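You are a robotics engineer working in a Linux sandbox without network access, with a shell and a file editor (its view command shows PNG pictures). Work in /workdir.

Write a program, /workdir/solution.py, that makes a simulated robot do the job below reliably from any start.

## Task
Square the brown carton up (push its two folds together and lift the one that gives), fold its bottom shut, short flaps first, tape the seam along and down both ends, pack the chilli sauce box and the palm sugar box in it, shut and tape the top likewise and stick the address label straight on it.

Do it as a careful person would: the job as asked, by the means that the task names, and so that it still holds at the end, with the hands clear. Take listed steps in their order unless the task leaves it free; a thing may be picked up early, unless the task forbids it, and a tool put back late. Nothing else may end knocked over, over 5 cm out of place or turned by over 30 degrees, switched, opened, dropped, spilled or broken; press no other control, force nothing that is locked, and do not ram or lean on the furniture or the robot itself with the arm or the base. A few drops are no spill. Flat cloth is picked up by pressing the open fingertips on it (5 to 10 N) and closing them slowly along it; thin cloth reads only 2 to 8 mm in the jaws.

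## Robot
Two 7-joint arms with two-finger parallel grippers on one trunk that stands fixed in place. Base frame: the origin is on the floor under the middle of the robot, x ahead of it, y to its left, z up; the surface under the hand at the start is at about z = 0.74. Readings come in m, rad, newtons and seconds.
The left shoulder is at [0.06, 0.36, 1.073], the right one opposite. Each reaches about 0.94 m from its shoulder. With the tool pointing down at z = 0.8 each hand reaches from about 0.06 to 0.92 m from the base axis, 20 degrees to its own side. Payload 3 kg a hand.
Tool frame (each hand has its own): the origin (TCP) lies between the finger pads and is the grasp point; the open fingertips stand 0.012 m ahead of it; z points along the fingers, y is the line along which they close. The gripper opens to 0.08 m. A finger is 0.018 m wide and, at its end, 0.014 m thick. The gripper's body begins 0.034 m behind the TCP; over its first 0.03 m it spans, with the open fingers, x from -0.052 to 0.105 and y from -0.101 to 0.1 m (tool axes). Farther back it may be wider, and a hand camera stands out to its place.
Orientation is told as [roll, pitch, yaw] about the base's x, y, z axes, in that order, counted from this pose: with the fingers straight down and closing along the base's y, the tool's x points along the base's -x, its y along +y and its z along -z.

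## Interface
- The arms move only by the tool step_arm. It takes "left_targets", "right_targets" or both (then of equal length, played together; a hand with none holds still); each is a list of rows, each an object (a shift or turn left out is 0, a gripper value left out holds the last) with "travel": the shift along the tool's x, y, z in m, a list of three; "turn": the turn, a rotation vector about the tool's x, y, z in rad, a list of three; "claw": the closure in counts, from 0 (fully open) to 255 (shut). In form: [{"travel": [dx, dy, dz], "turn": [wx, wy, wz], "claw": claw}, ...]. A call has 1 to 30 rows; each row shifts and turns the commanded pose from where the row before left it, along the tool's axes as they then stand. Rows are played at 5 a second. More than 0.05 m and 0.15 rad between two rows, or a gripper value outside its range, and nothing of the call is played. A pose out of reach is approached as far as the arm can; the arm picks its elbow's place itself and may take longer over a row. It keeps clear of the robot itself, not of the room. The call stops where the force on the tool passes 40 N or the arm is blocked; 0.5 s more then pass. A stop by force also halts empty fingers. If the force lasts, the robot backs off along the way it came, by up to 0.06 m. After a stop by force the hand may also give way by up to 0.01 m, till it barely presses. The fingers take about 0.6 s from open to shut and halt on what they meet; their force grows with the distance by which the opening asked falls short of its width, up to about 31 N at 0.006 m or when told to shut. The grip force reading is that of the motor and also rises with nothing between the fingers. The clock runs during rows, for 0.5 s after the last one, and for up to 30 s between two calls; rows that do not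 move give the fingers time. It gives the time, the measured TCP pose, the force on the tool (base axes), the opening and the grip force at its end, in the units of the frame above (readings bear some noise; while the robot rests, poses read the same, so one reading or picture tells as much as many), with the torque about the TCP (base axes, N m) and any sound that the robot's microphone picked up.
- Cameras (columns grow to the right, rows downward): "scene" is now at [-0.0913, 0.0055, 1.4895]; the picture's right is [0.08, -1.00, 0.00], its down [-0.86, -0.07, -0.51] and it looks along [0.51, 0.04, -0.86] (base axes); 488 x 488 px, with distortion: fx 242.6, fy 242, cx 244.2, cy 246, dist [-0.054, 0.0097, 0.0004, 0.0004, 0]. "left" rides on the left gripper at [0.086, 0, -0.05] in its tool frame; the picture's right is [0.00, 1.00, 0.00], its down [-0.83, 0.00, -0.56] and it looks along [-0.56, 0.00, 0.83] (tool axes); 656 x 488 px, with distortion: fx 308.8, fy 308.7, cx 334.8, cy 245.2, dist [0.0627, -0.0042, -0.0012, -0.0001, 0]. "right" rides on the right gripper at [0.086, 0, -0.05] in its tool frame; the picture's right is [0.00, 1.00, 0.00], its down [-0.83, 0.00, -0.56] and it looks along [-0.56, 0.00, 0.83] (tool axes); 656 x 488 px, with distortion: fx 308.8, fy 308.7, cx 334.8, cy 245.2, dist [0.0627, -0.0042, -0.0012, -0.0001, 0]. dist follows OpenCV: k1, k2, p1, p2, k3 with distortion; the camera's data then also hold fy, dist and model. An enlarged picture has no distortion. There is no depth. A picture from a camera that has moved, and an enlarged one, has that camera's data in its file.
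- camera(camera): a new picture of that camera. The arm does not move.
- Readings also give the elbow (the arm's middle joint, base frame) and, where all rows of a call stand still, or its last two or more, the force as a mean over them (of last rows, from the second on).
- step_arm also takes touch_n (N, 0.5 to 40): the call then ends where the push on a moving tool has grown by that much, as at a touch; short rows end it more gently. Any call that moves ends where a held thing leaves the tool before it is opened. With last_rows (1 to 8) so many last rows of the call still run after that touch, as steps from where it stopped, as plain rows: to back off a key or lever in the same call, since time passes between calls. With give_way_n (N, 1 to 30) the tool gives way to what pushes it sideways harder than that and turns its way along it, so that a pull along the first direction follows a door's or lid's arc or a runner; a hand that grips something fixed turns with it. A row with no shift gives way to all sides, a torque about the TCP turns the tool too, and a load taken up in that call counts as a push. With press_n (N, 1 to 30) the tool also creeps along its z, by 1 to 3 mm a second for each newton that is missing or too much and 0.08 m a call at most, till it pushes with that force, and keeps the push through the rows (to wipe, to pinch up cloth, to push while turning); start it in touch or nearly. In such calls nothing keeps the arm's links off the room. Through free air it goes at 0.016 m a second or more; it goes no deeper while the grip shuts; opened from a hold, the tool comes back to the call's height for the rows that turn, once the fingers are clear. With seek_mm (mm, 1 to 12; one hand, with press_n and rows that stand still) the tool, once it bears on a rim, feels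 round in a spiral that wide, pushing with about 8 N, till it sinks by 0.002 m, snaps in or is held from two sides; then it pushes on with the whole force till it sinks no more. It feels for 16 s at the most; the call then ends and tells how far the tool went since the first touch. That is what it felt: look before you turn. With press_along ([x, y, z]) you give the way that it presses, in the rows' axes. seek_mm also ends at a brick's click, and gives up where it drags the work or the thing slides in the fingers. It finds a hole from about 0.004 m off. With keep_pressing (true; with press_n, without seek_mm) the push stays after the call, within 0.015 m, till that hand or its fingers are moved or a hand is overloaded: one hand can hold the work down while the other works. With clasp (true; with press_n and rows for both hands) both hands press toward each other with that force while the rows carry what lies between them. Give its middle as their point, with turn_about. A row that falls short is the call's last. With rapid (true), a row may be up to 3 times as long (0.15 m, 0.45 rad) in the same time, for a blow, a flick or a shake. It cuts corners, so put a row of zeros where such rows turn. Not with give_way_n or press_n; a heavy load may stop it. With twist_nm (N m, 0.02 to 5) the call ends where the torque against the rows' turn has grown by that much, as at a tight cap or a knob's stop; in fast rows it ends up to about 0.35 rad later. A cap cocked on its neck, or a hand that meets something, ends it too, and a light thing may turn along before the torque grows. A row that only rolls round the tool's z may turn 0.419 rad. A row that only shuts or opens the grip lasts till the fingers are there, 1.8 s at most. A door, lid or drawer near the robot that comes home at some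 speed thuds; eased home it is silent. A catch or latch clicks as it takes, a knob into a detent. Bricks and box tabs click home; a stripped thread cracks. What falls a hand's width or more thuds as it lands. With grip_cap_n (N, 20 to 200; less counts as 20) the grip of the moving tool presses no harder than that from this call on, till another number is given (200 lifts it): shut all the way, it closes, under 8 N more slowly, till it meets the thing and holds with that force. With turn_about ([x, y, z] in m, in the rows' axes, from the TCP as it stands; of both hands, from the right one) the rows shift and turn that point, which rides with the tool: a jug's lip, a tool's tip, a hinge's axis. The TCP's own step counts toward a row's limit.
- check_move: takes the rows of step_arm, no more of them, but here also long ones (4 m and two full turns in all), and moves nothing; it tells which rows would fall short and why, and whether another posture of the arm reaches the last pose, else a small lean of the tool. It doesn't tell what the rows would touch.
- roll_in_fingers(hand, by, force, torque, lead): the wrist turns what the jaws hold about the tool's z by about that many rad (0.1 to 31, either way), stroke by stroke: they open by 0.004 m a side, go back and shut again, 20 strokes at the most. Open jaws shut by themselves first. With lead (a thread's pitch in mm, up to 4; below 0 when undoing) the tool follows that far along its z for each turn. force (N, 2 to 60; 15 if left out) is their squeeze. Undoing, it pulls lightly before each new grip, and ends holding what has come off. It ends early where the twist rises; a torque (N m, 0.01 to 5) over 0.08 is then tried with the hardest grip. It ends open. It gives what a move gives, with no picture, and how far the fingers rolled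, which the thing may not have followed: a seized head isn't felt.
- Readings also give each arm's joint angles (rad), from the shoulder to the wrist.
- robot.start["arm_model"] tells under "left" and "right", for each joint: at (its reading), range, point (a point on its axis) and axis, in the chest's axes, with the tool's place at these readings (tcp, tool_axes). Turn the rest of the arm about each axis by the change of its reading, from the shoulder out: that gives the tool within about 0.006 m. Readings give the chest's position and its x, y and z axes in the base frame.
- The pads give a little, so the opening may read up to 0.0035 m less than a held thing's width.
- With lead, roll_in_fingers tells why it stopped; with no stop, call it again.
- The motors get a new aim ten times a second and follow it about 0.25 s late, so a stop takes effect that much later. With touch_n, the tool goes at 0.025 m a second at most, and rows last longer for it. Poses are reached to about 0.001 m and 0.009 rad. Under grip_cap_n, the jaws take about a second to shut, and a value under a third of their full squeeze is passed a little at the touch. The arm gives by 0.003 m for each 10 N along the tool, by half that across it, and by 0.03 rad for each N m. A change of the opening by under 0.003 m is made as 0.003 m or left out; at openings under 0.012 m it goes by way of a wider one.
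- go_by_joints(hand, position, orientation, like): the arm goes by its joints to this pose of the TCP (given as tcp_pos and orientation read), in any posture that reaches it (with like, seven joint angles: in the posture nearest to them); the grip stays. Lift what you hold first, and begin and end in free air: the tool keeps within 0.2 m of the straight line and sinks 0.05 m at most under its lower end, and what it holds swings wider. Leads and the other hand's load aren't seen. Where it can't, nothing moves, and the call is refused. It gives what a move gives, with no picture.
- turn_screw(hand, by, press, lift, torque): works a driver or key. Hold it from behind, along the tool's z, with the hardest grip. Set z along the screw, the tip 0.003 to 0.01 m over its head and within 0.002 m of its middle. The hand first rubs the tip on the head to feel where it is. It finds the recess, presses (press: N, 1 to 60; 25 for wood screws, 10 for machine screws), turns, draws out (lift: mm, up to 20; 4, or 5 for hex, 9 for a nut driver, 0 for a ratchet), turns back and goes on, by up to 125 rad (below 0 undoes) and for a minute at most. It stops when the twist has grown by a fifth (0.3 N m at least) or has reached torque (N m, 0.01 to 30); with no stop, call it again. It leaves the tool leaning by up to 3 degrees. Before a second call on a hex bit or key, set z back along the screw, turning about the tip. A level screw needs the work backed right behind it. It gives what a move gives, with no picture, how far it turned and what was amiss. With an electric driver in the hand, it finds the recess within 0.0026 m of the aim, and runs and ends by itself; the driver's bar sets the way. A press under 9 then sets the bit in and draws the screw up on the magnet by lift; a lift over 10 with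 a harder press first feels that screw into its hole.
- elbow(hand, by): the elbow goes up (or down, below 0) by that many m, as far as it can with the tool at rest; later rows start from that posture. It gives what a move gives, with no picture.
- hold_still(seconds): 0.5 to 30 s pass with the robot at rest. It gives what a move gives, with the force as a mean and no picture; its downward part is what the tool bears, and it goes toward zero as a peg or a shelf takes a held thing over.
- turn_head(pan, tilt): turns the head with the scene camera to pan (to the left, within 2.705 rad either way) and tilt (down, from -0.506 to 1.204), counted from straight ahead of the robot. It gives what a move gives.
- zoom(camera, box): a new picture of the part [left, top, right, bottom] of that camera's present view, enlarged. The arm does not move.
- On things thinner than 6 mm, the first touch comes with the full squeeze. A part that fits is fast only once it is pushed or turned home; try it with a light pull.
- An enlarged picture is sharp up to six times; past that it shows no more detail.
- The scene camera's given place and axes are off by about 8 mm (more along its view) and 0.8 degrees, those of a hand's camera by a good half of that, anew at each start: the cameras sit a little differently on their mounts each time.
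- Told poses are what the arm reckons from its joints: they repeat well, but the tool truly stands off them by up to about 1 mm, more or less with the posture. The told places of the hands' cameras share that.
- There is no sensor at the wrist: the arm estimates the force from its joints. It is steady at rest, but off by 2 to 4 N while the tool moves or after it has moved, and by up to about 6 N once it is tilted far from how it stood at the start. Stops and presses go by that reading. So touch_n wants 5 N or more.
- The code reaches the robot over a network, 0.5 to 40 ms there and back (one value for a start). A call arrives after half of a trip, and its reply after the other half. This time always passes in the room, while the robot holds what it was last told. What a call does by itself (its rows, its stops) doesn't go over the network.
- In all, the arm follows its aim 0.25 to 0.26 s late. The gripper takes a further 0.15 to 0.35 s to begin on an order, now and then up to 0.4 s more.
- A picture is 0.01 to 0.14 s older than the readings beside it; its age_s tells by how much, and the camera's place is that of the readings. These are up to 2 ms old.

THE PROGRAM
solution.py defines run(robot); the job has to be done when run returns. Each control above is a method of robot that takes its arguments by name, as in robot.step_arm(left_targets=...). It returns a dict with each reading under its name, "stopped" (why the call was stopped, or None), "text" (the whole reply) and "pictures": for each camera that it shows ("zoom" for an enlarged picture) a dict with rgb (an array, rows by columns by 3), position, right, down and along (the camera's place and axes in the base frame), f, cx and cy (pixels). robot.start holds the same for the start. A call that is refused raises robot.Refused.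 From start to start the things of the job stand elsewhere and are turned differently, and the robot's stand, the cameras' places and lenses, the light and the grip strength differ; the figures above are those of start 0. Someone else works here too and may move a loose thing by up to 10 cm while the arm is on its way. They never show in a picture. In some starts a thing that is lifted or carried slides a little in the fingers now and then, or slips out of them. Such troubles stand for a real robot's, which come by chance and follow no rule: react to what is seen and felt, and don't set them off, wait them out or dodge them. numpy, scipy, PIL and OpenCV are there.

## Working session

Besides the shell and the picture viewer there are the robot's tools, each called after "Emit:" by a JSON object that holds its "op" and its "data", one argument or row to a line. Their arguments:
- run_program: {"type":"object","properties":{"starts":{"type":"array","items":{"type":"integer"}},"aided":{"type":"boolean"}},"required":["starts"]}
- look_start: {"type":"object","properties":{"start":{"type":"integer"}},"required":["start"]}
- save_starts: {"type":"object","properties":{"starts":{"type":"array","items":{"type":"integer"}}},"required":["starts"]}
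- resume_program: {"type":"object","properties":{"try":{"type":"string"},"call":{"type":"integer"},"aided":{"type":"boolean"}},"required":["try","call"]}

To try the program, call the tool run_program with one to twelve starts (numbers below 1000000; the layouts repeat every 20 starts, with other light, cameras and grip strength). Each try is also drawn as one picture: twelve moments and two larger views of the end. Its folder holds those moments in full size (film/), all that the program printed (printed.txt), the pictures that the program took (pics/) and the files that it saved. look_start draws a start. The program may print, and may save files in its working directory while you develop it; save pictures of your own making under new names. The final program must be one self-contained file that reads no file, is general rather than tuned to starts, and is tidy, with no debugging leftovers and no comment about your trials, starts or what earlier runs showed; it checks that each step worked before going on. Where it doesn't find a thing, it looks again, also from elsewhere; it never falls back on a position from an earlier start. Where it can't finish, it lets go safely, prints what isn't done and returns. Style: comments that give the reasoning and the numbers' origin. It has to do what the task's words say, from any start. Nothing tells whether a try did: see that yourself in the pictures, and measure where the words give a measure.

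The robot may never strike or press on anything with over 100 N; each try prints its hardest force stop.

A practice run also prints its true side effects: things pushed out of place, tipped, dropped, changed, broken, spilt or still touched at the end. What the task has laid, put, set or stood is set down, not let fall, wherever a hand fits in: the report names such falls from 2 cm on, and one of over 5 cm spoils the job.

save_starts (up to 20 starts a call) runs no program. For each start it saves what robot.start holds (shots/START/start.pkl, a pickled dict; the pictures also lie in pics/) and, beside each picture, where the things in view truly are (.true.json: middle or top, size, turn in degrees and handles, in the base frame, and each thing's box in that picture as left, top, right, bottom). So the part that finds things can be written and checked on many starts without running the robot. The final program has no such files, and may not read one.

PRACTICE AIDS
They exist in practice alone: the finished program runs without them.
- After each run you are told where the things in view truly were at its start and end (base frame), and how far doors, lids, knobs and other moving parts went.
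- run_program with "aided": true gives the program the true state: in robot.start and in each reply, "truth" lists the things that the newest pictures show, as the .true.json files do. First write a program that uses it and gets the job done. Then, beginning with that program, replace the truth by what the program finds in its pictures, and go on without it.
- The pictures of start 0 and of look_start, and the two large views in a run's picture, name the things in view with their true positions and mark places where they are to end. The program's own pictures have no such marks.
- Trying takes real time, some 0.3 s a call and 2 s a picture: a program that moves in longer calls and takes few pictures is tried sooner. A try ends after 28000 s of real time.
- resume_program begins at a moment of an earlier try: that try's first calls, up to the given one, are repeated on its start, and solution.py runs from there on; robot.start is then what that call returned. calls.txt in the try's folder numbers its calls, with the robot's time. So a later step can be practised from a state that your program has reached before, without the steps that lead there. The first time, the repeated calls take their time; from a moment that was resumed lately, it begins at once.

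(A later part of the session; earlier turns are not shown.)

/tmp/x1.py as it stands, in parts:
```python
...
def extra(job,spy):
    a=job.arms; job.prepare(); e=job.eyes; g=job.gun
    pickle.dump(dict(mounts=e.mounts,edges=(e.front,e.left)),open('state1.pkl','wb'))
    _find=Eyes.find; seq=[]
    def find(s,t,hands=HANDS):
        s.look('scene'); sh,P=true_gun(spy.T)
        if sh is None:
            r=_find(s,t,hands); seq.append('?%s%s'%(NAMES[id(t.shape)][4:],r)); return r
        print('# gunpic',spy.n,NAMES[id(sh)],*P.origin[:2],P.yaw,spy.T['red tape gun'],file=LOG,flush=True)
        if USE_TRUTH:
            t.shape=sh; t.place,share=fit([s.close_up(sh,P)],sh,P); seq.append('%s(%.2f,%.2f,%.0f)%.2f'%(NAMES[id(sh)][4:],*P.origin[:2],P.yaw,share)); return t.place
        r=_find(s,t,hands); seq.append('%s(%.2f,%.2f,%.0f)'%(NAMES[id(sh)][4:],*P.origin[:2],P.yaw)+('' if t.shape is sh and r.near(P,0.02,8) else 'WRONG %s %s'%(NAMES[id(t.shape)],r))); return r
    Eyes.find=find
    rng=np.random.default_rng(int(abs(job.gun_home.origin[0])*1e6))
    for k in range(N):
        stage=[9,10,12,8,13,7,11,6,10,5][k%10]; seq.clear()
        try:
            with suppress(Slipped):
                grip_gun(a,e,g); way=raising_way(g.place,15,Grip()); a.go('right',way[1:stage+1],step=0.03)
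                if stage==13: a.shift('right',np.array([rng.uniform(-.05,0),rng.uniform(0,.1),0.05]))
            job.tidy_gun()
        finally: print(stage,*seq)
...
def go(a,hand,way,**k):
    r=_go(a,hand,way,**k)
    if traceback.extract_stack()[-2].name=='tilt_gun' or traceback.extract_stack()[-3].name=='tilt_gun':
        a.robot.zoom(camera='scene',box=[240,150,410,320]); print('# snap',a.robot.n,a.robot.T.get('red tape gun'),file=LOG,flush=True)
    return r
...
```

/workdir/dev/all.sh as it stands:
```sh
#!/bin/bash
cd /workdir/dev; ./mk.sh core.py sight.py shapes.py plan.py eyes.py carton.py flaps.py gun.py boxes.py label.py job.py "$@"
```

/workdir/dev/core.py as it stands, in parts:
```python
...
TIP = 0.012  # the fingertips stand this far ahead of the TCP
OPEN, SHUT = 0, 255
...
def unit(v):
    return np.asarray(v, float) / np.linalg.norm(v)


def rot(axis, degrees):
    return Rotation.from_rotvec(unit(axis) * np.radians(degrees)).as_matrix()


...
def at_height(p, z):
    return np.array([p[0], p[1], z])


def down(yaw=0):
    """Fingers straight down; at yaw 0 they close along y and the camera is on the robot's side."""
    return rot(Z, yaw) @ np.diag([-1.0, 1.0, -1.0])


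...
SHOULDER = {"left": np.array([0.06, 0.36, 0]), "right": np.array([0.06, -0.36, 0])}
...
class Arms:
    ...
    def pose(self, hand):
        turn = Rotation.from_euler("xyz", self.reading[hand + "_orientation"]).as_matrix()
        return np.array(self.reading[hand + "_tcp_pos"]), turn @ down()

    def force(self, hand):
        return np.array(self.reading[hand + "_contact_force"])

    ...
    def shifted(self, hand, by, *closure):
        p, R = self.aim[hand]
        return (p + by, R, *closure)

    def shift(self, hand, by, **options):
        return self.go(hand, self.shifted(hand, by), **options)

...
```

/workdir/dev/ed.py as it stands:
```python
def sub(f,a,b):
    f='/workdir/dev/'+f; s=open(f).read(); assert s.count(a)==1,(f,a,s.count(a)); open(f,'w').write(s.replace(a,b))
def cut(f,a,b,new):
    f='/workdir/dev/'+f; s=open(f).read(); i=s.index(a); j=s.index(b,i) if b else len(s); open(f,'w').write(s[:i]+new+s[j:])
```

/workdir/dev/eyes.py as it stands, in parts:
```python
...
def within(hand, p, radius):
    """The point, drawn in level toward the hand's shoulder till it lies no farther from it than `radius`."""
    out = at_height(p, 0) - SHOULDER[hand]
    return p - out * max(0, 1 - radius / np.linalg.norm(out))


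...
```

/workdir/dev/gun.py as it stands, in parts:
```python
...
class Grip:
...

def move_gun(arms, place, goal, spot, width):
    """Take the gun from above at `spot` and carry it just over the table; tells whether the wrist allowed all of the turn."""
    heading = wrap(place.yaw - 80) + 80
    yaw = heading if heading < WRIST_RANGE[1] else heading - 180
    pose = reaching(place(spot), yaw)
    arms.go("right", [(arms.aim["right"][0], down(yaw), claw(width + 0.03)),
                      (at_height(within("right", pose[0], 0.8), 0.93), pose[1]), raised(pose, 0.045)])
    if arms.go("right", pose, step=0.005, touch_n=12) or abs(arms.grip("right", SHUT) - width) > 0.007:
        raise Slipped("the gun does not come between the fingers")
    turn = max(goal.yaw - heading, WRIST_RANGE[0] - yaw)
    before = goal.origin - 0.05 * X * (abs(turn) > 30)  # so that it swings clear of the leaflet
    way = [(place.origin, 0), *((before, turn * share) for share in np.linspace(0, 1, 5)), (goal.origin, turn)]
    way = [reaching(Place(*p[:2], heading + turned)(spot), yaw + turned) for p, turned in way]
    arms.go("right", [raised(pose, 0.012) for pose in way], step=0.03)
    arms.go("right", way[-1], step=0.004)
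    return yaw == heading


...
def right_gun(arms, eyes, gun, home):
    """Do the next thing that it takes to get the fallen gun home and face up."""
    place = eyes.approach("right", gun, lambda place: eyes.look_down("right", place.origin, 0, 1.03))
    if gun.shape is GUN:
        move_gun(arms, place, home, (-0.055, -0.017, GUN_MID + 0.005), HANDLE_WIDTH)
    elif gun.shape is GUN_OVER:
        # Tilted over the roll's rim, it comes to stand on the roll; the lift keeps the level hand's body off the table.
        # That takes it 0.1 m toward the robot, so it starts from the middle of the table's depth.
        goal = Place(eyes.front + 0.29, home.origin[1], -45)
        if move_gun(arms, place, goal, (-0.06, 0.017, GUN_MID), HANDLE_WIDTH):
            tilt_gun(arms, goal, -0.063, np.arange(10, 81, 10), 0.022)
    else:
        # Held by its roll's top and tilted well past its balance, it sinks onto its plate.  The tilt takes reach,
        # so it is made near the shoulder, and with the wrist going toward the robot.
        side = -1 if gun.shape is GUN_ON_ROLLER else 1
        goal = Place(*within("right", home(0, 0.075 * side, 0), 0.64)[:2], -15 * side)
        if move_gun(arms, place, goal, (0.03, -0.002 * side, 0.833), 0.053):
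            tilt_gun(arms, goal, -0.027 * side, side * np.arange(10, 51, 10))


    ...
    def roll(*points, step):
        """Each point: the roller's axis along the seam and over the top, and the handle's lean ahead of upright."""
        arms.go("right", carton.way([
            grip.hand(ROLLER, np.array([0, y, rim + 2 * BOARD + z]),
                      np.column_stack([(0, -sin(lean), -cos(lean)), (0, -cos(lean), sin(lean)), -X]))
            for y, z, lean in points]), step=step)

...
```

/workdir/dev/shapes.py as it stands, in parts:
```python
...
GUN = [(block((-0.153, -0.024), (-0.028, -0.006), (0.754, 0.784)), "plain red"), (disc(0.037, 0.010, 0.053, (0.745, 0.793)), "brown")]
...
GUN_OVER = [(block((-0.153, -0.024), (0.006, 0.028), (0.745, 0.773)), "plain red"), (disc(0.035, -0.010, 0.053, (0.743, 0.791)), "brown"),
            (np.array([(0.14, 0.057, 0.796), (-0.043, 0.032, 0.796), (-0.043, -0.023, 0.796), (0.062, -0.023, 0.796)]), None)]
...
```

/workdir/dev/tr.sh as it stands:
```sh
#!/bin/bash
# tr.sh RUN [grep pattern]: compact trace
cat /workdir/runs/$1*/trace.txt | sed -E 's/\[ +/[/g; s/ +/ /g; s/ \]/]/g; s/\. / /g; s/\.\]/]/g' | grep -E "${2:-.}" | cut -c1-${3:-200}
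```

```bash
cd /workdir/dev; python3 - <<'E'
from ed import *
sub('gun.py','''def move_gun(arms''','''def pull_gun(arms, place, home):
    """Draw the gun toward home, with the shut fingertips pressed on its roll.  Leaning 40 degrees, they reach 0.9 m."""
    out = unit(place.origin - SHOULDER["right"])
    # The camera is on the upper side, as far as the wrist turns, since it would else meet the gun first.
    R = rot(np.cross(out, Z), 40) @ down(np.degrees(np.arctan2(out[1], out[0])) + 155)
    over = place(0.037, 0, 0.875) - TIP * R[:, 2]
    arms.go("right", [(arms.aim["right"][0], down(80), SHUT), (at_height(within("right", over, 0.75), 0.98), R), (over, R)])
    arms.shift("right", -0.09 * Z, step=0.004, touch_n=12)
    arms.shift("right", 0.1 * unit(home.origin - place.origin), step=0.008)


def move_gun(arms''')
sub('gun.py','''    if gun.shape is GUN:
        move_gun''','''    if np.linalg.norm(place(-0.055, 0, 0) - SHOULDER["right"]) > 0.8:
        pull_gun(arms, place, home)
    elif gun.shape is GUN:
        move_gun''')
E
sed -e 's/stage=\[9,10,12,8,13,7,11,6,10,5\]\[k%10\]/stage=[13,10,13,12,13,11][k%6]/' xdrop.py > /tmp/x1.py; cat >> /tmp/x1.py <<'E'
N=6
_pull=pull_gun
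def pull_gun(a,p,h):
    _pull(a,p,h); a.robot.zoom(camera='scene',box=[240,130,410,300]); print('pulled',a.robot.n,a.force('right').round(),end=' ')
E
./all.sh wrap.py /tmp/x1.py
```

```text
1850 /workdir/solution.py
```

Emit:
{"op": "run_program", "data": {
  "starts": [804,816,800,810],
  "aided": true
}}

```text
start 804: the program ran to its end; ended at 424 s after 258 calls; force stops 0; side effects: none; picture: runs/126_start804/film.png
truly, at the start (base frame, m): brown carton middle [0.605, -0.145, 0.742], turned -90.0 degrees; chilli sauce box middle [0.504, 0.037, 0.775], turned -7.0 degrees; brown carton inside top [0.56, -0.145, 0.828], turned -90.0 degrees; palm sugar box middle [0.49, 0.192, 0.765], turned -154.0 degrees; address label middle [0.725, 0.105, 0.815], turned -90.0 degrees; brown carton back wall middle [0.605, -0.315, 0.752], turned to 178.0 degrees (shut 90.0, open 0.0); brown carton back top flap middle [0.699, -0.315, 0.752], turned to 0.0 degrees (shut 90.0, open 0.0); brown carton front top flap middle [0.699, -0.145, 0.742], turned to 0.0 degrees (shut 90.0, open 0.0); brown carton back bottom flap middle [0.511, -0.315, 0.752], turned to 0.0 degrees (shut 90.0, open 0.0); brown carton left wall middle [0.605, -0.11, 0.749], turned to 2.0 degrees (shut 90.0, open 0.0); brown carton left top flap middle [0.695, -0.11, 0.749], turned to 0.0 degrees (shut 90.0, open 0.0); brown carton front bottom flap middle [0.511, -0.145, 0.742], turned to 0.0 degrees (shut 90.0, open 0.0); brown carton left bottom flap middle [0.515, -0.11, 0.749], turned to 0.0 degrees (shut 90.0, open 0.0); label feeder middle [0.751, 0.105, 0.777], turned -90.0 degrees; leaflet middle [0.964, -0.23, 0.873], turned -90.0 degrees; red tape gun middle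 [0.624, -0.571, 0.769], turned 10.0 degrees
truly, at the end (base frame, m): chilli sauce box middle [0.683, 0.257, 0.775], turned -30.0 degrees; brown carton inside top [0.512, -0.094, 0.828], turned -75.0 degrees; palm sugar box middle [0.502, 0.305, 0.765], turned -180.0 degrees; address label middle [0.725, 0.105, 0.815], turned -90.0 degrees
truly, parts that move: brown carton back wall turns from 90 (shut) to 0 (open) degrees: 178 at the start, 178 to 178 on the way, 178 at the end; brown carton back top flap turns from 90 (shut) to 0 (open) degrees: 0 at the start, 0 to 0 on the way, 0 at the end; brown carton front top flap turns from 90 (shut) to 0 (open) degrees: 0 at the start, 0 to 0 on the way, 0 at the end; brown carton back bottom flap turns from 90 (shut) to 0 (open) degrees: 0 at the start, 0 to 0 on the way, 0 at the end; brown carton left wall turns from 90 (shut) to 0 (open) degrees: 2 at the start, 2 to 2 on the way, 2 at the end; brown carton left top flap turns from 90 (shut) to 0 (open) degrees: 0 at the start, 0 to 0 on the way, 0 at the end; brown carton front bottom flap turns from 90 (shut) to 0 (open) degrees: 0 at the start, 0 to 0.1 on the way, 0.1 at the end; brown carton left bottom flap turns from 90 (shut) to 0 (open) degrees: 0 at the start, 0 to 0.3 on the way, 0.3 at the end
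SPY 90  tidy_gun:1647 ['heard: thud']
13 ?(0.7636, -0.5300, 79.1 deg) (0.62,-0.57,9)
pulled 132 [ 1.  3. -0.] pulled 143 [2. 2. 2.] pulled 154 [0. 1. 1.] pulled 165 [2. 2. 0.] pulled 176 [-0.  2. -0.] pulled 187 [1. 2. 0.] pulled 198 [-1.  2.  0.] pulled 209 [-0.  2.  0.] pulled 220 [-0.  2. -0.] pulled 231 [ 0.  2. -0.] pulled 242 [-1.  3.  0.] pulled 253 [ 1.  2. -1.] 10 ?ON_ROLL(0.7603, -0.6324, 144.9 deg) ?ON_ROLL(0.7656, -0.6400, 141.7 deg) ?ON_ROLL(0.7740, -0.6501, 139.4 deg) ?ON_ROLL(0.7781, -0.6582, 135.2 deg) ?ON_ROLL(0.7816, -0.6661, 131.5 deg) ?ON_ROLL(0.7851, -0.6740, 129.3 deg) ?ON_ROLL(0.7917, -0.6811, 128.6 deg) ?ON_ROLL(0.7947, -0.6900, 124.9 deg) ?ON_ROLL(0.7990, -0.6992, 123.2 deg) ?ON_ROLL(0.7988, -0.7039, 121.4 deg) ?ON_ROLL(0.7980, -0.7112, 115.5 deg) ?ON_ROLL(0.7886, -0.7101, 104.2 deg)
TROUBLE call 253 the gun does not come back to its place [('extra', 1842), ('tidy_gun', 1653)]

start 816: the program ran to its end; ended at 488 s after 289 calls; force stops 0; side effects: none; picture: runs/126_start816/film.png
truly, at the start (base frame, m): chilli sauce box middle [0.466, 0.046, 0.775], turned 4.0 degrees; brown carton inside top [0.465, -0.213, 0.828], turned -76.0 degrees; palm sugar box middle [0.532, 0.141, 0.765], turned -6.0 degrees; address label middle [0.684, 0.076, 0.815], turned -123.0 degrees; brown carton back wall middle [0.548, -0.368, 0.752], turned to 178.0 degrees (shut 90.0, open 0.0); brown carton back bottom flap middle [0.457, -0.39, 0.752], turned to 0.0 degrees (shut 90.0, open 0.0); brown carton back top flap middle [0.639, -0.346, 0.752], turned to 0.0 degrees (shut 90.0, open 0.0); brown carton left wall middle [0.5, -0.169, 0.749], turned to 2.0 degrees (shut 90.0, open 0.0); label feeder middle [0.706, 0.062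, 0.777], turned -123.0 degrees; brown carton front bottom flap middle [0.417, -0.225, 0.742], turned to 0.0 degrees (shut 90.0, open 0.0); brown carton left bottom flap middle [0.413, -0.19, 0.749], turned to 0.0 degrees (shut 90.0, open 0.0); brown carton front top flap middle [0.6, -0.181, 0.742], turned to 0.0 degrees (shut 90.0, open 0.0); brown carton left top flap middle [0.588, -0.148, 0.749], turned to 0.0 degrees (shut 90.0, open 0.0)
truly, at the end (base frame, m): brown carton middle [0.506, -0.112, 0.742], turned -70.0 degrees; chilli sauce box middle [0.741, 0.22, 0.775], turned -60.0 degrees; brown carton inside top [0.464, -0.127, 0.828], turned -70.0 degrees; palm sugar box middle [0.576, 0.236, 0.765], turned -30.0 degrees; address label middle [0.684, 0.076, 0.815], turned -123.0 degrees; brown carton right bottom flap middle [0.492, -0.335, 0.745], turned to 0.0 degrees (shut 90.0, open 0.0); brown carton back bottom flap middle [0.477, -0.304, 0.752], turned to 0.0 degrees (shut 90.0, open 0.0)
truly, parts that move: brown carton back wall turns from 90 (shut) to 0 (open) degrees: 178 at the start, 178 to 178 on the way, 178 at the end; brown carton back bottom flap turns from 90 (shut) to 0 (open) degrees: 0 at the start, 0 to 0 on the way, 0 at the end; brown carton back top flap turns from 90 (shut) to 0 (open) degrees: 0 at the start, 0 to 0 on the way, 0 at the end; brown carton left wall turns from 90 (shut) to 0 (open) degrees: 2 at the start, 2 to 2 on the way, 2 at the end; brown carton front bottom flap turns from 90 (shut) to 0 (open) degrees: 0 at the start, 0 to 0.1 on the way, 0.1 at the end; brown carton left bottom flap turns from 90 (shut) to 0 (open) degrees: 0 at the start, 0 to 0.2 on the way, 0.2 at the end; brown carton front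 top flap turns from 90 (shut) to 0 (open) degrees: 0 at the start, 0 to 0 on the way, 0 at the end; brown carton left top flap turns from 90 (shut) to 0 (open) degrees: 0 at the start, 0 to 0 on the way, 0 at the end
13 ?(0.7659, -0.6233, 90.3 deg) (0.66,-0.63,28)
pulled 163 [ 2. -0.  1.] pulled 174 [ 1. -2.  1.] pulled 185 [ 1. -2.  2.] pulled 196 [ 1. -2.  2.] pulled 207 [ 2. -3.  1.] pulled 218 [ 2. -3.  1.] pulled 229 [ 1. -2.  3.] pulled 240 [ 2. -4.  2.] pulled 251 [ 3. -2.  2.] pulled 262 [ 3. -2.  2.] pulled 273 [ 1. -2.  4.] pulled 284 [ 2. -3.  3.] 10 ?ON_ROLL(0.7798, -0.6047, 155.8 deg) ?ON_ROLL(0.7836, -0.6105, 149.4 deg) ?ON_ROLL(0.7825, -0.6148, 151.5 deg) ?ON_ROLL(0.7853, -0.6174, 149.2 deg) ?ON_ROLL(0.7850, -0.6221, 147.4 deg) ?ON_ROLL(0.7851, -0.6262, 145.1 deg) ?ON_ROLL(0.7848, -0.6284, 139.6 deg) ?ON_ROLL(0.7870, -0.6269, 136.5 deg) ?ON_ROLL(0.7848, -0.6290, 133.7 deg) ?ON_ROLL(0.7824, -0.6293, 132.3 deg) ?ON_ROLL(0.7822, -0.6312, 131.2 deg) ?ON_ROLL(0.7819, -0.6320, 130.8 deg)
TROUBLE call 284 the gun does not come back to its place [('extra', 1842), ('tidy_gun', 1653)]

start 800: the program ran to its end; ended at 637 s after 356 calls; force stops 0; side effects: none; picture: runs/126_start800/film.png
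truly, at the start (base frame, m): brown carton middle [0.43, -0.037, 0.742], turned -68.0 degrees; chilli sauce box middle [0.462, 0.191, 0.775], turned 8.0 degrees; brown carton inside top [0.388, -0.054, 0.828], turned -68.0 degrees; palm sugar box middle [0.472, 0.337, 0.765], turned -175.0 degrees; address label middle [0.646, 0.199, 0.815], turned -116.0 degrees; label feeder middle [0.67, 0.188, 0.777], turned -116.0 degrees; leaflet middle [0.78, -0.174, 0.873], turned -93.0 degrees; brown carton back top flap middle [0.581, -0.16, 0.752], turned to 0.0 degrees (shut 90.0, open 0.0); brown carton back wall middle [0.494, -0.195, 0.752], turned to 178.0 degrees (shut 90.0, open 0.0); brown carton left top flap middle [0.5, 0.029, 0.749], turned to 0.0 degrees (shut 90.0, open 0.0); brown carton back bottom flap middle [0.407, -0.23, 0.752], turned to 0.0 degrees (shut 90.0, open 0.0); brown carton front top flap middle [0.517, -0.002, 0.742], turned to 0.0 degrees (shut 90.0, open 0.0); brown carton left wall middle [0.417, -0.005, 0.749], turned to 2.0 degrees (shut 90.0, open 0.0)
truly, at the end (base frame, m): brown carton middle [0.457, -0.074, 0.742], turned -76.0 degrees; chilli sauce box middle [0.657, 0.358, 0.775], turned -30.0 degrees; brown carton inside top [0.414, -0.085, 0.828], turned -76.0 degrees; palm sugar box middle [0.472, 0.337, 0.765], turned -175.0 degrees; address label middle [0.646, 0.199, 0.815], turned -116.0 degrees; red tape gun middle [0.588, -0.511, 0.769], turned 15.0 degrees; label feeder middle [0.67, 0.188, 0.777], turned -116.0 degrees
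truly, parts that move: brown carton back top flap turns from 90 (shut) to 0 (open) degrees: 0 at the start, -1.1 to 0 on the way, -1.1 at the end; brown carton back wall turns from 90 (shut) to 0 (open) degrees: 178 at the start, 178 to 178 on the way, 178 at the end; brown carton left top flap turns from 90 (shut) to 0 (open) degrees: 0 at the start, 0 to 0 on the way, 0 at the end; brown carton back bottom flap turns from 90 (shut) to 0 (open) degrees: 0 at the start, 0 to 0.3 on the way, 0.3 at the end; brown carton front top flap turns from 90 (shut) to 0 (open) degrees: 0 at the start, 0 to 0 on the way, 0 at the end; brown carton left wall turns from 90 (shut) to 0 (open) degrees: 2 at the start, 2 to 2 on the way, 2 at the end; brown carton left bottom flap turns from 90 (shut) to 0 (open) degrees: 0 at the start, 0 to 0.2 on the way, 0.2 at the end; brown carton front bottom flap turns from 90 (shut) to 0 (open) degrees: 0 at the start, 0 to 0.2 on the way, 0.2 at the end
13 ON_ROLL(0.66,-0.62,91) (0.54,-0.52,-32) (0.59,-0.51,15)
pulled 134 [ 2. -0.  0.] pulled 145 [-0. -1.  1.] pulled 156 [-0. -1. -0.] 10 ?(0.8048, -0.5074, 144.0 deg) ?(0.8026, -0.5072, 143.9 deg) ?(0.7922, -0.5102, 141.1 deg) ?(0.7894, -0.5110, 140.4 deg) (0.59,-0.51,17)
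SPY 185  tidy_gun:1647 ['heard: thud']
13 ON_ROLL(0.71,-0.60,98) (0.54,-0.52,-30) (0.59,-0.51,15)
12 ON_ROLL(0.67,-0.53,107) (0.54,-0.52,-33) (0.59,-0.51,15)
pulled 294 [-0. -0. -1.] pulled 305 [ 2. -0.  2.] 13 ?(0.8012, -0.6553, 99.6 deg) ?(0.7921, -0.6482, 100.0 deg) (0.69,-0.62,101) (0.59,-0.51,15)
11 ?(0.7803, -0.5699, 103.3 deg) (0.59,-0.51,15)
done t=635 calls 356 real 659

start 810: the program ran to its end; ended at 525 s after 329 calls; force stops 0; side effects: none; picture: runs/126_start810/film.png
truly, at the start (base frame, m): brown carton middle [0.605, -0.245, 0.742], turned -90.0 degrees; chilli sauce box middle [0.55, -0.04, 0.775], turned 2.0 degrees; brown carton inside top [0.56, -0.245, 0.828], turned -90.0 degrees; palm sugar box middle [0.616, 0.131, 0.765], turned -1.0 degrees; address label middle [0.725, 0.005, 0.815], turned -90.0 degrees; brown carton front bottom flap middle [0.511, -0.245, 0.742], turned to 0.0 degrees (shut 90.0, open 0.0); brown carton back bottom flap middle [0.511, -0.415, 0.752], turned to 0.0 degrees (shut 90.0, open 0.0); brown carton left bottom flap middle [0.515, -0.21, 0.749], turned to 0.0 degrees (shut 90.0, open 0.0); brown carton back wall middle [0.605, -0.415, 0.752], turned to 178.0 degrees (shut 90.0, open 0.0); brown carton left wall middle [0.605, -0.21, 0.749], turned to 2.0 degrees (shut 90.0, open 0.0); label feeder middle [0.751, 0.005, 0.777], turned -90.0 degrees; brown carton front top flap middle [0.699, -0.245, 0.742], turned to 0.0 degrees (shut 90.0, open 0.0); brown carton back top flap middle [0.699, -0.415, 0.752], turned to 0.0 degrees (shut 90.0, open 0.0); brown carton left top flap middle [0.695, -0.21, 0.749], turned to 0.0 degrees (shut 90.0, open 0.0)
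truly, at the end (base frame, m): brown carton middle [0.552, -0.172, 0.742], turned -75.0 degrees; chilli sauce box middle [0.787, 0.187, 0.775], turned -30.0 degrees; brown carton inside top [0.509, -0.184, 0.828], turned -75.0 degrees; palm sugar box middle [0.652, 0.173, 0.765], turned -30.0 degrees; address label middle [0.725, 0.005, 0.815], turned -90.0 degrees; brown carton back bottom flap middle [0.505, -0.361, 0.752], turned to 0.0 degrees (shut 90.0, open 0.0); red tape gun middle [0.627, -0.669, 0.769], turned 10.0 degrees
truly, parts that move: brown carton front bottom flap turns from 90 (shut) to 0 (open) degrees: 0 at the start, 0 to 0 on the way, 0 at the end; brown carton back bottom flap turns from 90 (shut) to 0 (open) degrees: 0 at the start, 0 to 0 on the way, 0 at the end; brown carton left bottom flap turns from 90 (shut) to 0 (open) degrees: 0 at the start, 0 to 0.3 on the way, 0.3 at the end; brown carton back wall turns from 90 (shut) to 0 (open) degrees: 178 at the start, 178 to 178 on the way, 178 at the end; brown carton left wall turns from 90 (shut) to 0 (open) degrees: 2 at the start, 2 to 2 on the way, 2 at the end; brown carton front top flap turns from 90 (shut) to 0 (open) degrees: 0 at the start, 0 to 0 on the way, 0 at the end; brown carton back top flap turns from 90 (shut) to 0 (open) degrees: 0 at the start, 0 to 0 on the way, 0 at the end; brown carton left top flap turns from 90 (shut) to 0 (open) degrees: 0 at the start, 0 to 0 on the way, 0 at the end
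13 ?(0.7276, -0.6616, 89.5 deg) (0.63,-0.67,10)
10 ?(0.7641, -0.6144, 135.1 deg) (0.63,-0.67,10)
13 ON_ROLL(0.62,-0.75,96) (0.59,-0.68,-26) (0.63,-0.67,9)
12 ON_ROLL(0.65,-0.70,108) (0.58,-0.68,-33) (0.63,-0.67,9)
SPY 243  tidy_gun:1647 ['heard: thud']
13 ON_ROLL(0.67,-0.72,95) (0.59,-0.68,-32) (0.63,-0.67,9)
11 ON_ROLL(0.65,-0.62,95) (0.59,-0.68,-31) (0.63,-0.67,10)
done t=522 calls 329 real 543
```

```bash
cd /workdir/dev; grep -n "press_n" carton.py flaps.py label.py boxes.py; sed -n '/^def slide_flat/,/^def take_folds/p' carton.py; ./tr.sh 126_start800 "pull_gun" 220 | head -8
```

```text
def slide_flat(arms, way):
    """Press on the flat carton with both hands and slide it through these places; they lean so that a far one can be reached."""
    def hands(place, height):
        return place.way([(np.array([-0.045, 0.105, height]), leaning(unit(Y - X), 20), SHUT),
                          (np.array([0, -0.085, height + 0.0025]), leaning(-Y, 20), SHUT)])

    pressing = 0.761  # the leaning fingertips then lie 3 mm under the upper face, which is higher on the right: 8 N each
    for height, step in ((0.92, 0.045), (pressing + 0.015, 0.045), (pressing, 0.004)):
        arms.move(*hands(way[0], height), step=step)
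    arms.move(*map(list, zip(*[hands(place, pressing) for place in way[1:]])), step=0.015)
    arms.move(*hands(way[-1], 0.92))


def fold_hands(hinge, short_up, long_up, squeeze, leans, overlap):
    """Both hands at the two folds of the sleeve, whose lower walls rise from the crease at `hinge`.

    Each fold bears on the inner side of a pair of fingers, `overlap` above their tips.
    """
    long_out, short_out = rot(X, long_up) @ -Z, rot(X, -short_up) @ -Z
    crease = (TABLE + 2 * BOARD * cos(min(short_up, long_up))) * Z
    folds = (crease + 0.24 * rot(X, long_up) @ Y, crease - 0.17 * rot(X, -short_up) @ Y)
    across = unit(folds[0] - folds[1])
    poses = []
    for side, fold, lean in zip((1, -1), folds, leans):
        R = leaning(side * Y, lean)
        # The creases lie on the board's inner face; the finger meets the outer edge of one of the two walls.
        edge = fold + 2 * BOARD * max(side * long_out, -side * short_out, key=lambda out: out @ R[:, 0])
        p = edge - side * across * squeeze / 2 - R @ (-0.009, 0, TIP - overlap)
        p[2] = max(p[2], TABLE + 0.0025 + TIP * cos(lean) + 0.009 * abs(sin(lean)))
        poses += hinge.way([(p, R, claw(0.06))])
    return poses


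# Rise of the short and the long wall (deg), squeeze (m), the hands' leans (deg) and overlap (m).
# Once the left fold is up, the two folds are kept level, so that the push runs square to the fingers.
# The creases spring back, so they are bent on to 132 degrees (they lock at 135) before the long wall is
# laid down.  The left hand leans just enough to clear the wall above it.
SQUARING = (
    (0, 5, 0.014, (-5, -3), 0.007), (0, 15, 0.012, (0, -3), 0.007), (0, 30, 0.010, (0, -3), 0.007),
    (12, 32, 0.008, (3, 0), 0.008), (25, 33, 0.006, (5, 3), 0.010), (36, 33, 0.004, (7, 5), 0.011),
    (44, 34, 0.004, (9, 5), 0.011), (54, 37, 0.004, (13, 5), 0.011), (64, 40, 0.004, (19, 5), 0.011),
    (75, 43, 0.004, (28, 5), 0.011), (86, 46, 0.003, (38, 5), 0.011), (86, 28, 0.002, (38, 5), 0.009),
    (87, 14, 0.001, (34, 5), 0.007), (88, 5, 0, (30, 5), 0.005))


def squeeze(arms, place):
    """How hard (N) the two hands push toward each other along the place's y."""
    return (arms.force("left") - arms.force("right")) @ place.axes @ Y / 2


def take_folds(arms, hinge):
131 193 step pull_gun pull_gun:1214 r[0.772 -0.482 0.884] F[-0 1 0] w0.0000 q[-0.2 0.7 -0.1 1.9 -0.6 -0.2 -2.1] 
132 198 step pull_gun pull_gun:1215 r[0.772 -0.482 0.816] F[0 -1 1] w0.0000 q[-0.1 0.8 -0.2 1.8 -0.6 -0.3 -2] stopped in row 20 (right hand): the force on the tool changed by as much as was asked; the commanded pose now 
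133 201 step pull_gun pull_gun:1216 r[0.671 -0.485 0.818] F[2 -0 0] w0.0000 q[0.1 0.7 -0.5 2.2 -0.5 -0.5 -2.1] 
134 zoom right_gun pull_gun:1848 scene
142 222 step pull_gun pull_gun:1214 r[0.769 -0.483 0.883] F[-1 -0 0] w0.0000 q[-0.2 0.7 -0.1 1.9 -0.7 -0.2 -2] 
143 226 step pull_gun pull_gun:1215 r[0.769 -0.484 0.816] F[-2 0 1] w0.0000 q[-0 0.8 -0.3 1.9 -0.6 -0.3 -2] stopped in row 20 (right hand): the force on the tool changed by as much as was asked; the commanded pose now li
144 230 step pull_gun pull_gun:1216 r[0.669 -0.486 0.816] F[-0 -1 1] w0.0000 q[0.2 0.7 -0.5 2.2 -0.5 -0.5 -2.1] 
145 zoom right_gun pull_gun:1848 scene
```

```bash
cd /workdir/dev; python3 - <<'E'
from ed import *
sub('gun.py','''    arms.shift("right", 0.1 * unit(home.origin - place.origin), step=0.008)
''','''    arms.go("right", [arms.aim["right"]] * 5 + [arms.shifted("right", 0.1 * unit(home.origin - place.origin))],
            step=0.005, press_n=12, press_along=(-Z @ R).tolist())
    arms.aim["right"] = arms.pose("right")
''')
sub('gun.py','''    if np.linalg.norm(place(-0.055, 0, 0) - SHOULDER["right"]) > 0.8:''','''    if gun.shape in (GUN, GUN_OVER) and np.linalg.norm(place(-0.055, 0, 0) - SHOULDER["right"]) > 0.8:''')
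sub('gun.py','gun.shape in (GUN, GUN_OVER) and','(gun.shape is GUN or gun.shape is GUN_OVER) and')
sub('gun.py','"""Draw the gun toward home','"""Draw the lying gun toward home')
E
sed -i 's/stage=\[13,10,13,12,13,11\]/stage=[10,13,10,13,10,13]/' /tmp/x1.py; ./all.sh wrap.py /tmp/x1.py
```

```text
1852 /workdir/solution.py
```

Emit:
{"op": "run_program", "data": {
  "starts": [804,816,800,802],
  "aided": true
}}

```text
start 804: the program ran to its end; ended at 323 s after 196 calls; force stops 1, the hardest at 40 N; side effects: none; picture: runs/127_start804/film.png
truly, at the start (base frame, m): brown carton middle [0.605, -0.145, 0.742], turned -90.0 degrees; chilli sauce box middle [0.504, 0.037, 0.775], turned -7.0 degrees; brown carton inside top [0.56, -0.145, 0.828], turned -90.0 degrees; palm sugar box middle [0.49, 0.192, 0.765], turned -154.0 degrees; address label middle [0.725, 0.105, 0.815], turned -90.0 degrees; brown carton back wall middle [0.605, -0.315, 0.752], turned to 178.0 degrees (shut 90.0, open 0.0); brown carton back top flap middle [0.699, -0.315, 0.752], turned to 0.0 degrees (shut 90.0, open 0.0); brown carton front top flap middle [0.699, -0.145, 0.742], turned to 0.0 degrees (shut 90.0, open 0.0); brown carton back bottom flap middle [0.511, -0.315, 0.752], turned to 0.0 degrees (shut 90.0, open 0.0); brown carton left wall middle [0.605, -0.11, 0.749], turned to 2.0 degrees (shut 90.0, open 0.0); brown carton left top flap middle [0.695, -0.11, 0.749], turned to 0.0 degrees (shut 90.0, open 0.0); brown carton front bottom flap middle [0.511, -0.145, 0.742], turned to 0.0 degrees (shut 90.0, open 0.0); brown carton left bottom flap middle [0.515, -0.11, 0.749], turned to 0.0 degrees (shut 90.0, open 0.0); label feeder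 middle [0.751, 0.105, 0.777], turned -90.0 degrees; leaflet middle [0.964, -0.23, 0.873], turned -90.0 degrees; red tape gun middle [0.624, -0.571, 0.769], turned 10.0 degrees
truly, at the end (base frame, m): chilli sauce box middle [0.683, 0.259, 0.775], turned -30.0 degrees; brown carton inside top [0.511, -0.094, 0.828], turned -75.0 degrees; palm sugar box middle [0.502, 0.304, 0.765], turned -180.0 degrees; address label middle [0.725, 0.105, 0.815], turned -90.0 degrees; red tape gun middle [0.683, -0.582, 0.769], turned 168.0 degrees
truly, parts that move: brown carton back wall turns from 90 (shut) to 0 (open) degrees: 178 at the start, 178 to 178 on the way, 178 at the end; brown carton back top flap turns from 90 (shut) to 0 (open) degrees: 0 at the start, 0 to 0 on the way, 0 at the end; brown carton front top flap turns from 90 (shut) to 0 (open) degrees: 0 at the start, 0 to 0 on the way, 0 at the end; brown carton back bottom flap turns from 90 (shut) to 0 (open) degrees: 0 at the start, 0 to 0 on the way, 0 at the end; brown carton left wall turns from 90 (shut) to 0 (open) degrees: 2 at the start, 2 to 2 on the way, 2 at the end; brown carton left top flap turns from 90 (shut) to 0 (open) degrees: 0 at the start, 0 to 0 on the way, 0 at the end; brown carton front bottom flap turns from 90 (shut) to 0 (open) degrees: 0 at the start, 0 to 0.1 on the way, 0.1 at the end; brown carton left bottom flap turns from 90 (shut) to 0 (open) degrees: 0 at the start, 0 to 0.2 on the way, 0.2 at the end
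pulled 100 [ 5.  2. 13.] 10 ?(0.7987, -0.5837, 104.2 deg) (0.69,-0.60,116) (0.62,-0.57,9)
13 ?ON_ROLL(0.7306, -0.7683, 98.9 deg) (0.58,-0.58,-27) (0.62,-0.57,9)
pulled 190 [ 4.  3. 12.] SPY 191  tidy_gun:1649 stopped in row 1 (right hand): the force on the tool passed its limit at 40 N (the readings are from after the stop); the commanded pose is now the measured one ['stops so far: 1, the hardest at 40 N']
10 ?(0.7942, -0.5201, 166.6 deg)
TROUBLE call 191 stopped in row 1 (right hand): the force on the tool passed its limit at 40 N (the readings are from after the stop); the commanded pose is now the measured one [('extra', 1844), ('tidy_gun', 1649), ('grip', 247), ('order', 212)]

start 816: the program ran to its end; ended at 591 s after 356 calls; force stops 0; side effects: none; picture: runs/127_start816/film.png
truly, at the start (base frame, m): chilli sauce box middle [0.466, 0.046, 0.775], turned 4.0 degrees; brown carton inside top [0.465, -0.213, 0.828], turned -76.0 degrees; palm sugar box middle [0.532, 0.141, 0.765], turned -6.0 degrees; address label middle [0.684, 0.076, 0.815], turned -123.0 degrees; brown carton back wall middle [0.548, -0.368, 0.752], turned to 178.0 degrees (shut 90.0, open 0.0); brown carton back bottom flap middle [0.457, -0.39, 0.752], turned to 0.0 degrees (shut 90.0, open 0.0); brown carton back top flap middle [0.639, -0.346, 0.752], turned to 0.0 degrees (shut 90.0, open 0.0); brown carton left wall middle [0.5, -0.169, 0.749], turned to 2.0 degrees (shut 90.0, open 0.0); label feeder middle [0.706, 0.062, 0.777], turned -123.0 degrees; brown carton front bottom flap middle [0.417, -0.225, 0.742], turned to 0.0 degrees (shut 90.0, open 0.0); brown carton left bottom flap middle [0.413, -0.19, 0.749], turned to 0.0 degrees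 (shut 90.0, open 0.0); brown carton front top flap middle [0.6, -0.181, 0.742], turned to 0.0 degrees (shut 90.0, open 0.0); brown carton left top flap middle [0.588, -0.148, 0.749], turned to 0.0 degrees (shut 90.0, open 0.0)
truly, at the end (base frame, m): brown carton middle [0.506, -0.123, 0.742], turned -70.0 degrees; chilli sauce box middle [0.711, 0.236, 0.775], turned -30.0 degrees; brown carton inside top [0.464, -0.138, 0.828], turned -70.0 degrees; palm sugar box middle [0.576, 0.223, 0.765], turned -30.0 degrees; address label middle [0.684, 0.076, 0.815], turned -123.0 degrees; brown carton right bottom flap middle [0.491, -0.346, 0.745], turned to 0.0 degrees (shut 90.0, open 0.0); brown carton back bottom flap middle [0.475, -0.314, 0.752], turned to 0.0 degrees (shut 90.0, open 0.0); red tape gun middle [0.655, -0.634, 0.769], turned 27.0 degrees
truly, parts that move: brown carton back wall turns from 90 (shut) to 0 (open) degrees: 178 at the start, 178 to 178 on the way, 178 at the end; brown carton back bottom flap turns from 90 (shut) to 0 (open) degrees: 0 at the start, 0 to 0 on the way, 0 at the end; brown carton back top flap turns from 90 (shut) to 0 (open) degrees: 0 at the start, 0 to 0 on the way, 0 at the end; brown carton left wall turns from 90 (shut) to 0 (open) degrees: 2 at the start, 2 to 2 on the way, 2 at the end; brown carton front bottom flap turns from 90 (shut) to 0 (open) degrees: 0 at the start, 0 to 0.1 on the way, 0.1 at the end; brown carton left bottom flap turns from 90 (shut) to 0 (open) degrees: 0 at the start, 0 to 0.2 on the way, 0.2 at the end; brown carton front top flap turns from 90 (shut) to 0 (open) degrees: 0 at the start, 0 to 0 on the way, 0 at the end; brown carton left top flap turns from 90 (shut) to 0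 (open) degrees: 0 at the start, 0 to 0 on the way, 0 at the end
pulled 108 [ 2. -0. 13.] 10 ?(0.7986, -0.5528, 137.9 deg) (0.69,-0.62,150) (0.66,-0.63,28)
13 ?ON_ROLL(0.7149, -0.7771, 97.7 deg) (0.60,-0.65,-33) (0.66,-0.63,27)
10 ?(0.7775, -0.5415, 144.8 deg) (0.66,-0.63,28)
13 ON_ROLL(0.68,-0.71,103) (0.59,-0.65,-32) (0.66,-0.64,27)
pulled 273 [ 3. -0. 12.] 10 ?(0.8033, -0.5053, -179.1 deg) (0.71,-0.60,-180) (0.66,-0.63,80)WRONG GUN_ON_ROLL (0.6316, -0.6148, 107.5 deg) (0.66,-0.63,27)
13 ?ON_ROLL(0.6896, -0.7358, 97.2 deg) (0.59,-0.66,-32) (0.66,-0.63,27)
done t=589 calls 356 real 585

start 800: the program ran to its end; ended at 569 s after 318 calls; force stops 0; side effects: none; picture: runs/127_start800/film.png
truly, at the start (base frame, m): brown carton middle [0.43, -0.037, 0.742], turned -68.0 degrees; chilli sauce box middle [0.462, 0.191, 0.775], turned 8.0 degrees; brown carton inside top [0.388, -0.054, 0.828], turned -68.0 degrees; palm sugar box middle [0.472, 0.337, 0.765], turned -175.0 degrees; address label middle [0.646, 0.199, 0.815], turned -116.0 degrees; label feeder middle [0.67, 0.188, 0.777], turned -116.0 degrees; leaflet middle [0.78, -0.174, 0.873], turned -93.0 degrees; brown carton back top flap middle [0.581, -0.16, 0.752], turned to 0.0 degrees (shut 90.0, open 0.0); brown carton back wall middle [0.494, -0.195, 0.752], turned to 178.0 degrees (shut 90.0, open 0.0); brown carton left top flap middle [0.5, 0.029, 0.749], turned to 0.0 degrees (shut 90.0, open 0.0); brown carton back bottom flap middle [0.407, -0.23, 0.752], turned to 0.0 degrees (shut 90.0, open 0.0); brown carton front top flap middle [0.517, -0.002, 0.742], turned to 0.0 degrees (shut 90.0, open 0.0); brown carton left wall middle [0.417, -0.005, 0.749],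 turned to 2.0 degrees (shut 90.0, open 0.0)
truly, at the end (base frame, m): brown carton middle [0.426, -0.049, 0.742], turned -94.0 degrees; chilli sauce box middle [0.641, 0.373, 0.775], turned -30.0 degrees; brown carton inside top [0.381, -0.045, 0.828], turned -94.0 degrees; palm sugar box middle [0.472, 0.337, 0.765], turned -175.0 degrees; address label middle [0.646, 0.199, 0.815], turned -116.0 degrees; red tape gun middle [0.594, -0.511, 0.769], turned 15.0 degrees; label feeder middle [0.67, 0.188, 0.777], turned -116.0 degrees
truly, parts that move: brown carton back top flap turns from 90 (shut) to 0 (open) degrees: 0 at the start, 0 to 0.1 on the way, 0.1 at the end; brown carton back wall turns from 90 (shut) to 0 (open) degrees: 178 at the start, 178 to 178 on the way, 178 at the end; brown carton left top flap turns from 90 (shut) to 0 (open) degrees: 0 at the start, 0 to 0 on the way, 0 at the end; brown carton back bottom flap turns from 90 (shut) to 0 (open) degrees: 0 at the start, 0 to 0 on the way, 0 at the end; brown carton front top flap turns from 90 (shut) to 0 (open) degrees: 0 at the start, 0 to 0 on the way, 0 at the end; brown carton left wall turns from 90 (shut) to 0 (open) degrees: 2 at the start, 2 to 2 on the way, 2 at the end; brown carton left bottom flap turns from 90 (shut) to 0 (open) degrees: 0 at the start, 0 to 0.2 on the way, 0.2 at the end; brown carton front bottom flap turns from 90 (shut) to 0 (open) degrees: 0 at the start, 0 to 0.1 on the way, 0.1 at the end
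10 ?ON_ROLL(0.7972, -0.4949, 120.2 deg) (0.59,-0.51,15)
13 ?(0.8024, -0.5779, 77.4 deg) (0.59,-0.51,15)
pulled 145 [ 2. -3. 13.] 10 ?(0.8122, -0.5146, 128.7 deg) (0.71,-0.54,123) (0.59,-0.51,15)
13 OVER(0.60,-0.62,149) ON_ROLL(0.53,-0.57,-25) (0.54,-0.53,-33) (0.59,-0.51,15)
pulled 254 [ 4. -1. 14.] 10 ?(0.8367, -0.4952, 118.1 deg) ?(0.7314, -0.5303, 115.2 deg) (0.59,-0.51,15)
pulled 297 [ 3. -4. 12.] 13 ?(0.8315, -0.7186, 92.9 deg) ?(0.7343, -0.6819, 94.5 deg) (0.59,-0.51,15)
done t=567 calls 318 real 597

start 802: the program ran to its end; ended at 599 s after 360 calls; force stops 0; side effects: none; picture: runs/127_start802/film.png
truly, at the start (base frame, m): brown carton middle [0.577, -0.103, 0.742], turned -88.0 degrees; chilli sauce box middle [0.614, 0.185, 0.775], turned -94.0 degrees; brown carton inside top [0.533, -0.105, 0.828], turned -88.0 degrees; palm sugar box middle [0.521, 0.249, 0.765], turned -85.0 degrees; address label middle [0.79, 0.13, 0.815], turned -110.0 degrees; brown carton back wall middle [0.583, -0.273, 0.752], turned to 178.0 degrees (shut 90.0, open 0.0); brown carton back bottom flap middle [0.49, -0.276, 0.752], turned to 0.0 degrees (shut 90.0, open 0.0); brown carton left wall middle [0.576, -0.068, 0.749], turned to 2.0 degrees (shut 90.0, open 0.0); brown carton back top flap middle [0.677, -0.27, 0.752], turned to 0.0 degrees (shut 90.0, open 0.0); brown carton front bottom flap middle [0.484, -0.106, 0.742], turned to 0.0 degrees (shut 90.0, open 0.0); brown carton left bottom flap middle [0.486, -0.071, 0.749], turned to 0.0 degrees (shut 90.0, open 0.0); brown carton front top flap middle [0.671, -0.1, 0.742], turned to 0.0 degrees (shut 90.0, open 0.0); brown carton left top flap middle [0.666, -0.065,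 0.749], turned to 0.0 degrees (shut 90.0, open 0.0); label feeder middle [0.815, 0.122, 0.777], turned -110.0 degrees; red tape gun middle [0.678, -0.517, 0.769], turned 12.0 degrees
truly, at the end (base frame, m): chilli sauce box middle [0.71, 0.292, 0.775], turned -60.0 degrees; brown carton inside top [0.55, -0.093, 0.828], turned -74.0 degrees; palm sugar box middle [0.546, 0.325, 0.765], turned 0.0 degrees; address label middle [0.79, 0.13, 0.815], turned -110.0 degrees; red tape gun middle [0.681, -0.517, 0.769], turned 12.0 degrees
truly, parts that move: brown carton back wall turns from 90 (shut) to 0 (open) degrees: 178 at the start, 178 to 178 on the way, 178 at the end; brown carton back bottom flap turns from 90 (shut) to 0 (open) degrees: 0 at the start, 0 to 0.4 on the way, 0.4 at the end; brown carton left wall turns from 90 (shut) to 0 (open) degrees: 2 at the start, 2 to 2 on the way, 2 at the end; brown carton back top flap turns from 90 (shut) to 0 (open) degrees: 0 at the start, 0 to 0 on the way, 0 at the end; brown carton front bottom flap turns from 90 (shut) to 0 (open) degrees: 0 at the start, 0 to 0.1 on the way, 0 at the end; brown carton left bottom flap turns from 90 (shut) to 0 (open) degrees: 0 at the start, 0 to 0.3 on the way, 0.3 at the end; brown carton front top flap turns from 90 (shut) to 0 (open) degrees: 0 at the start, 0 to 0 on the way, 0 at the end; brown carton left top flap turns from 90 (shut) to 0 (open) degrees: 0 at the start, 0 to 0 on the way, 0 at the end
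10 ?ON_ROLL(0.7646, -0.5613, 129.2 deg) (0.64,-0.53,-30) (0.68,-0.52,11)
SPY 137  tidy_gun:1649 ['heard: thud']
pulled 149 [ 2. -2. 12.] 13 ?(0.8381, -0.6142, 96.1 deg) ?(0.7326, -0.5923, 97.2 deg) ?(0.6837, -0.5193, 10.6 deg)
10 ?ON_ROLL(0.7582, -0.5705, 124.9 deg) (0.64,-0.53,-32) (0.68,-0.52,12)
pulled 241 [ 5. -4. 12.] 13 ?(0.8053, -0.6636, 68.2 deg) ?(0.7206, -0.6162, 70.3 deg) ?(0.6843, -0.5174, 11.1 deg)
10 ?ON_ROLL(0.7766, -0.5695, 145.5 deg) (0.64,-0.53,-34) (0.68,-0.52,11)
SPY 321  tidy_gun:1649 ['heard: thud']
13 ?ON_ROLL(0.7170, -0.7131, 92.7 deg) (0.64,-0.53,-34) (0.68,-0.52,12)
done t=597 calls 360 real 639
```

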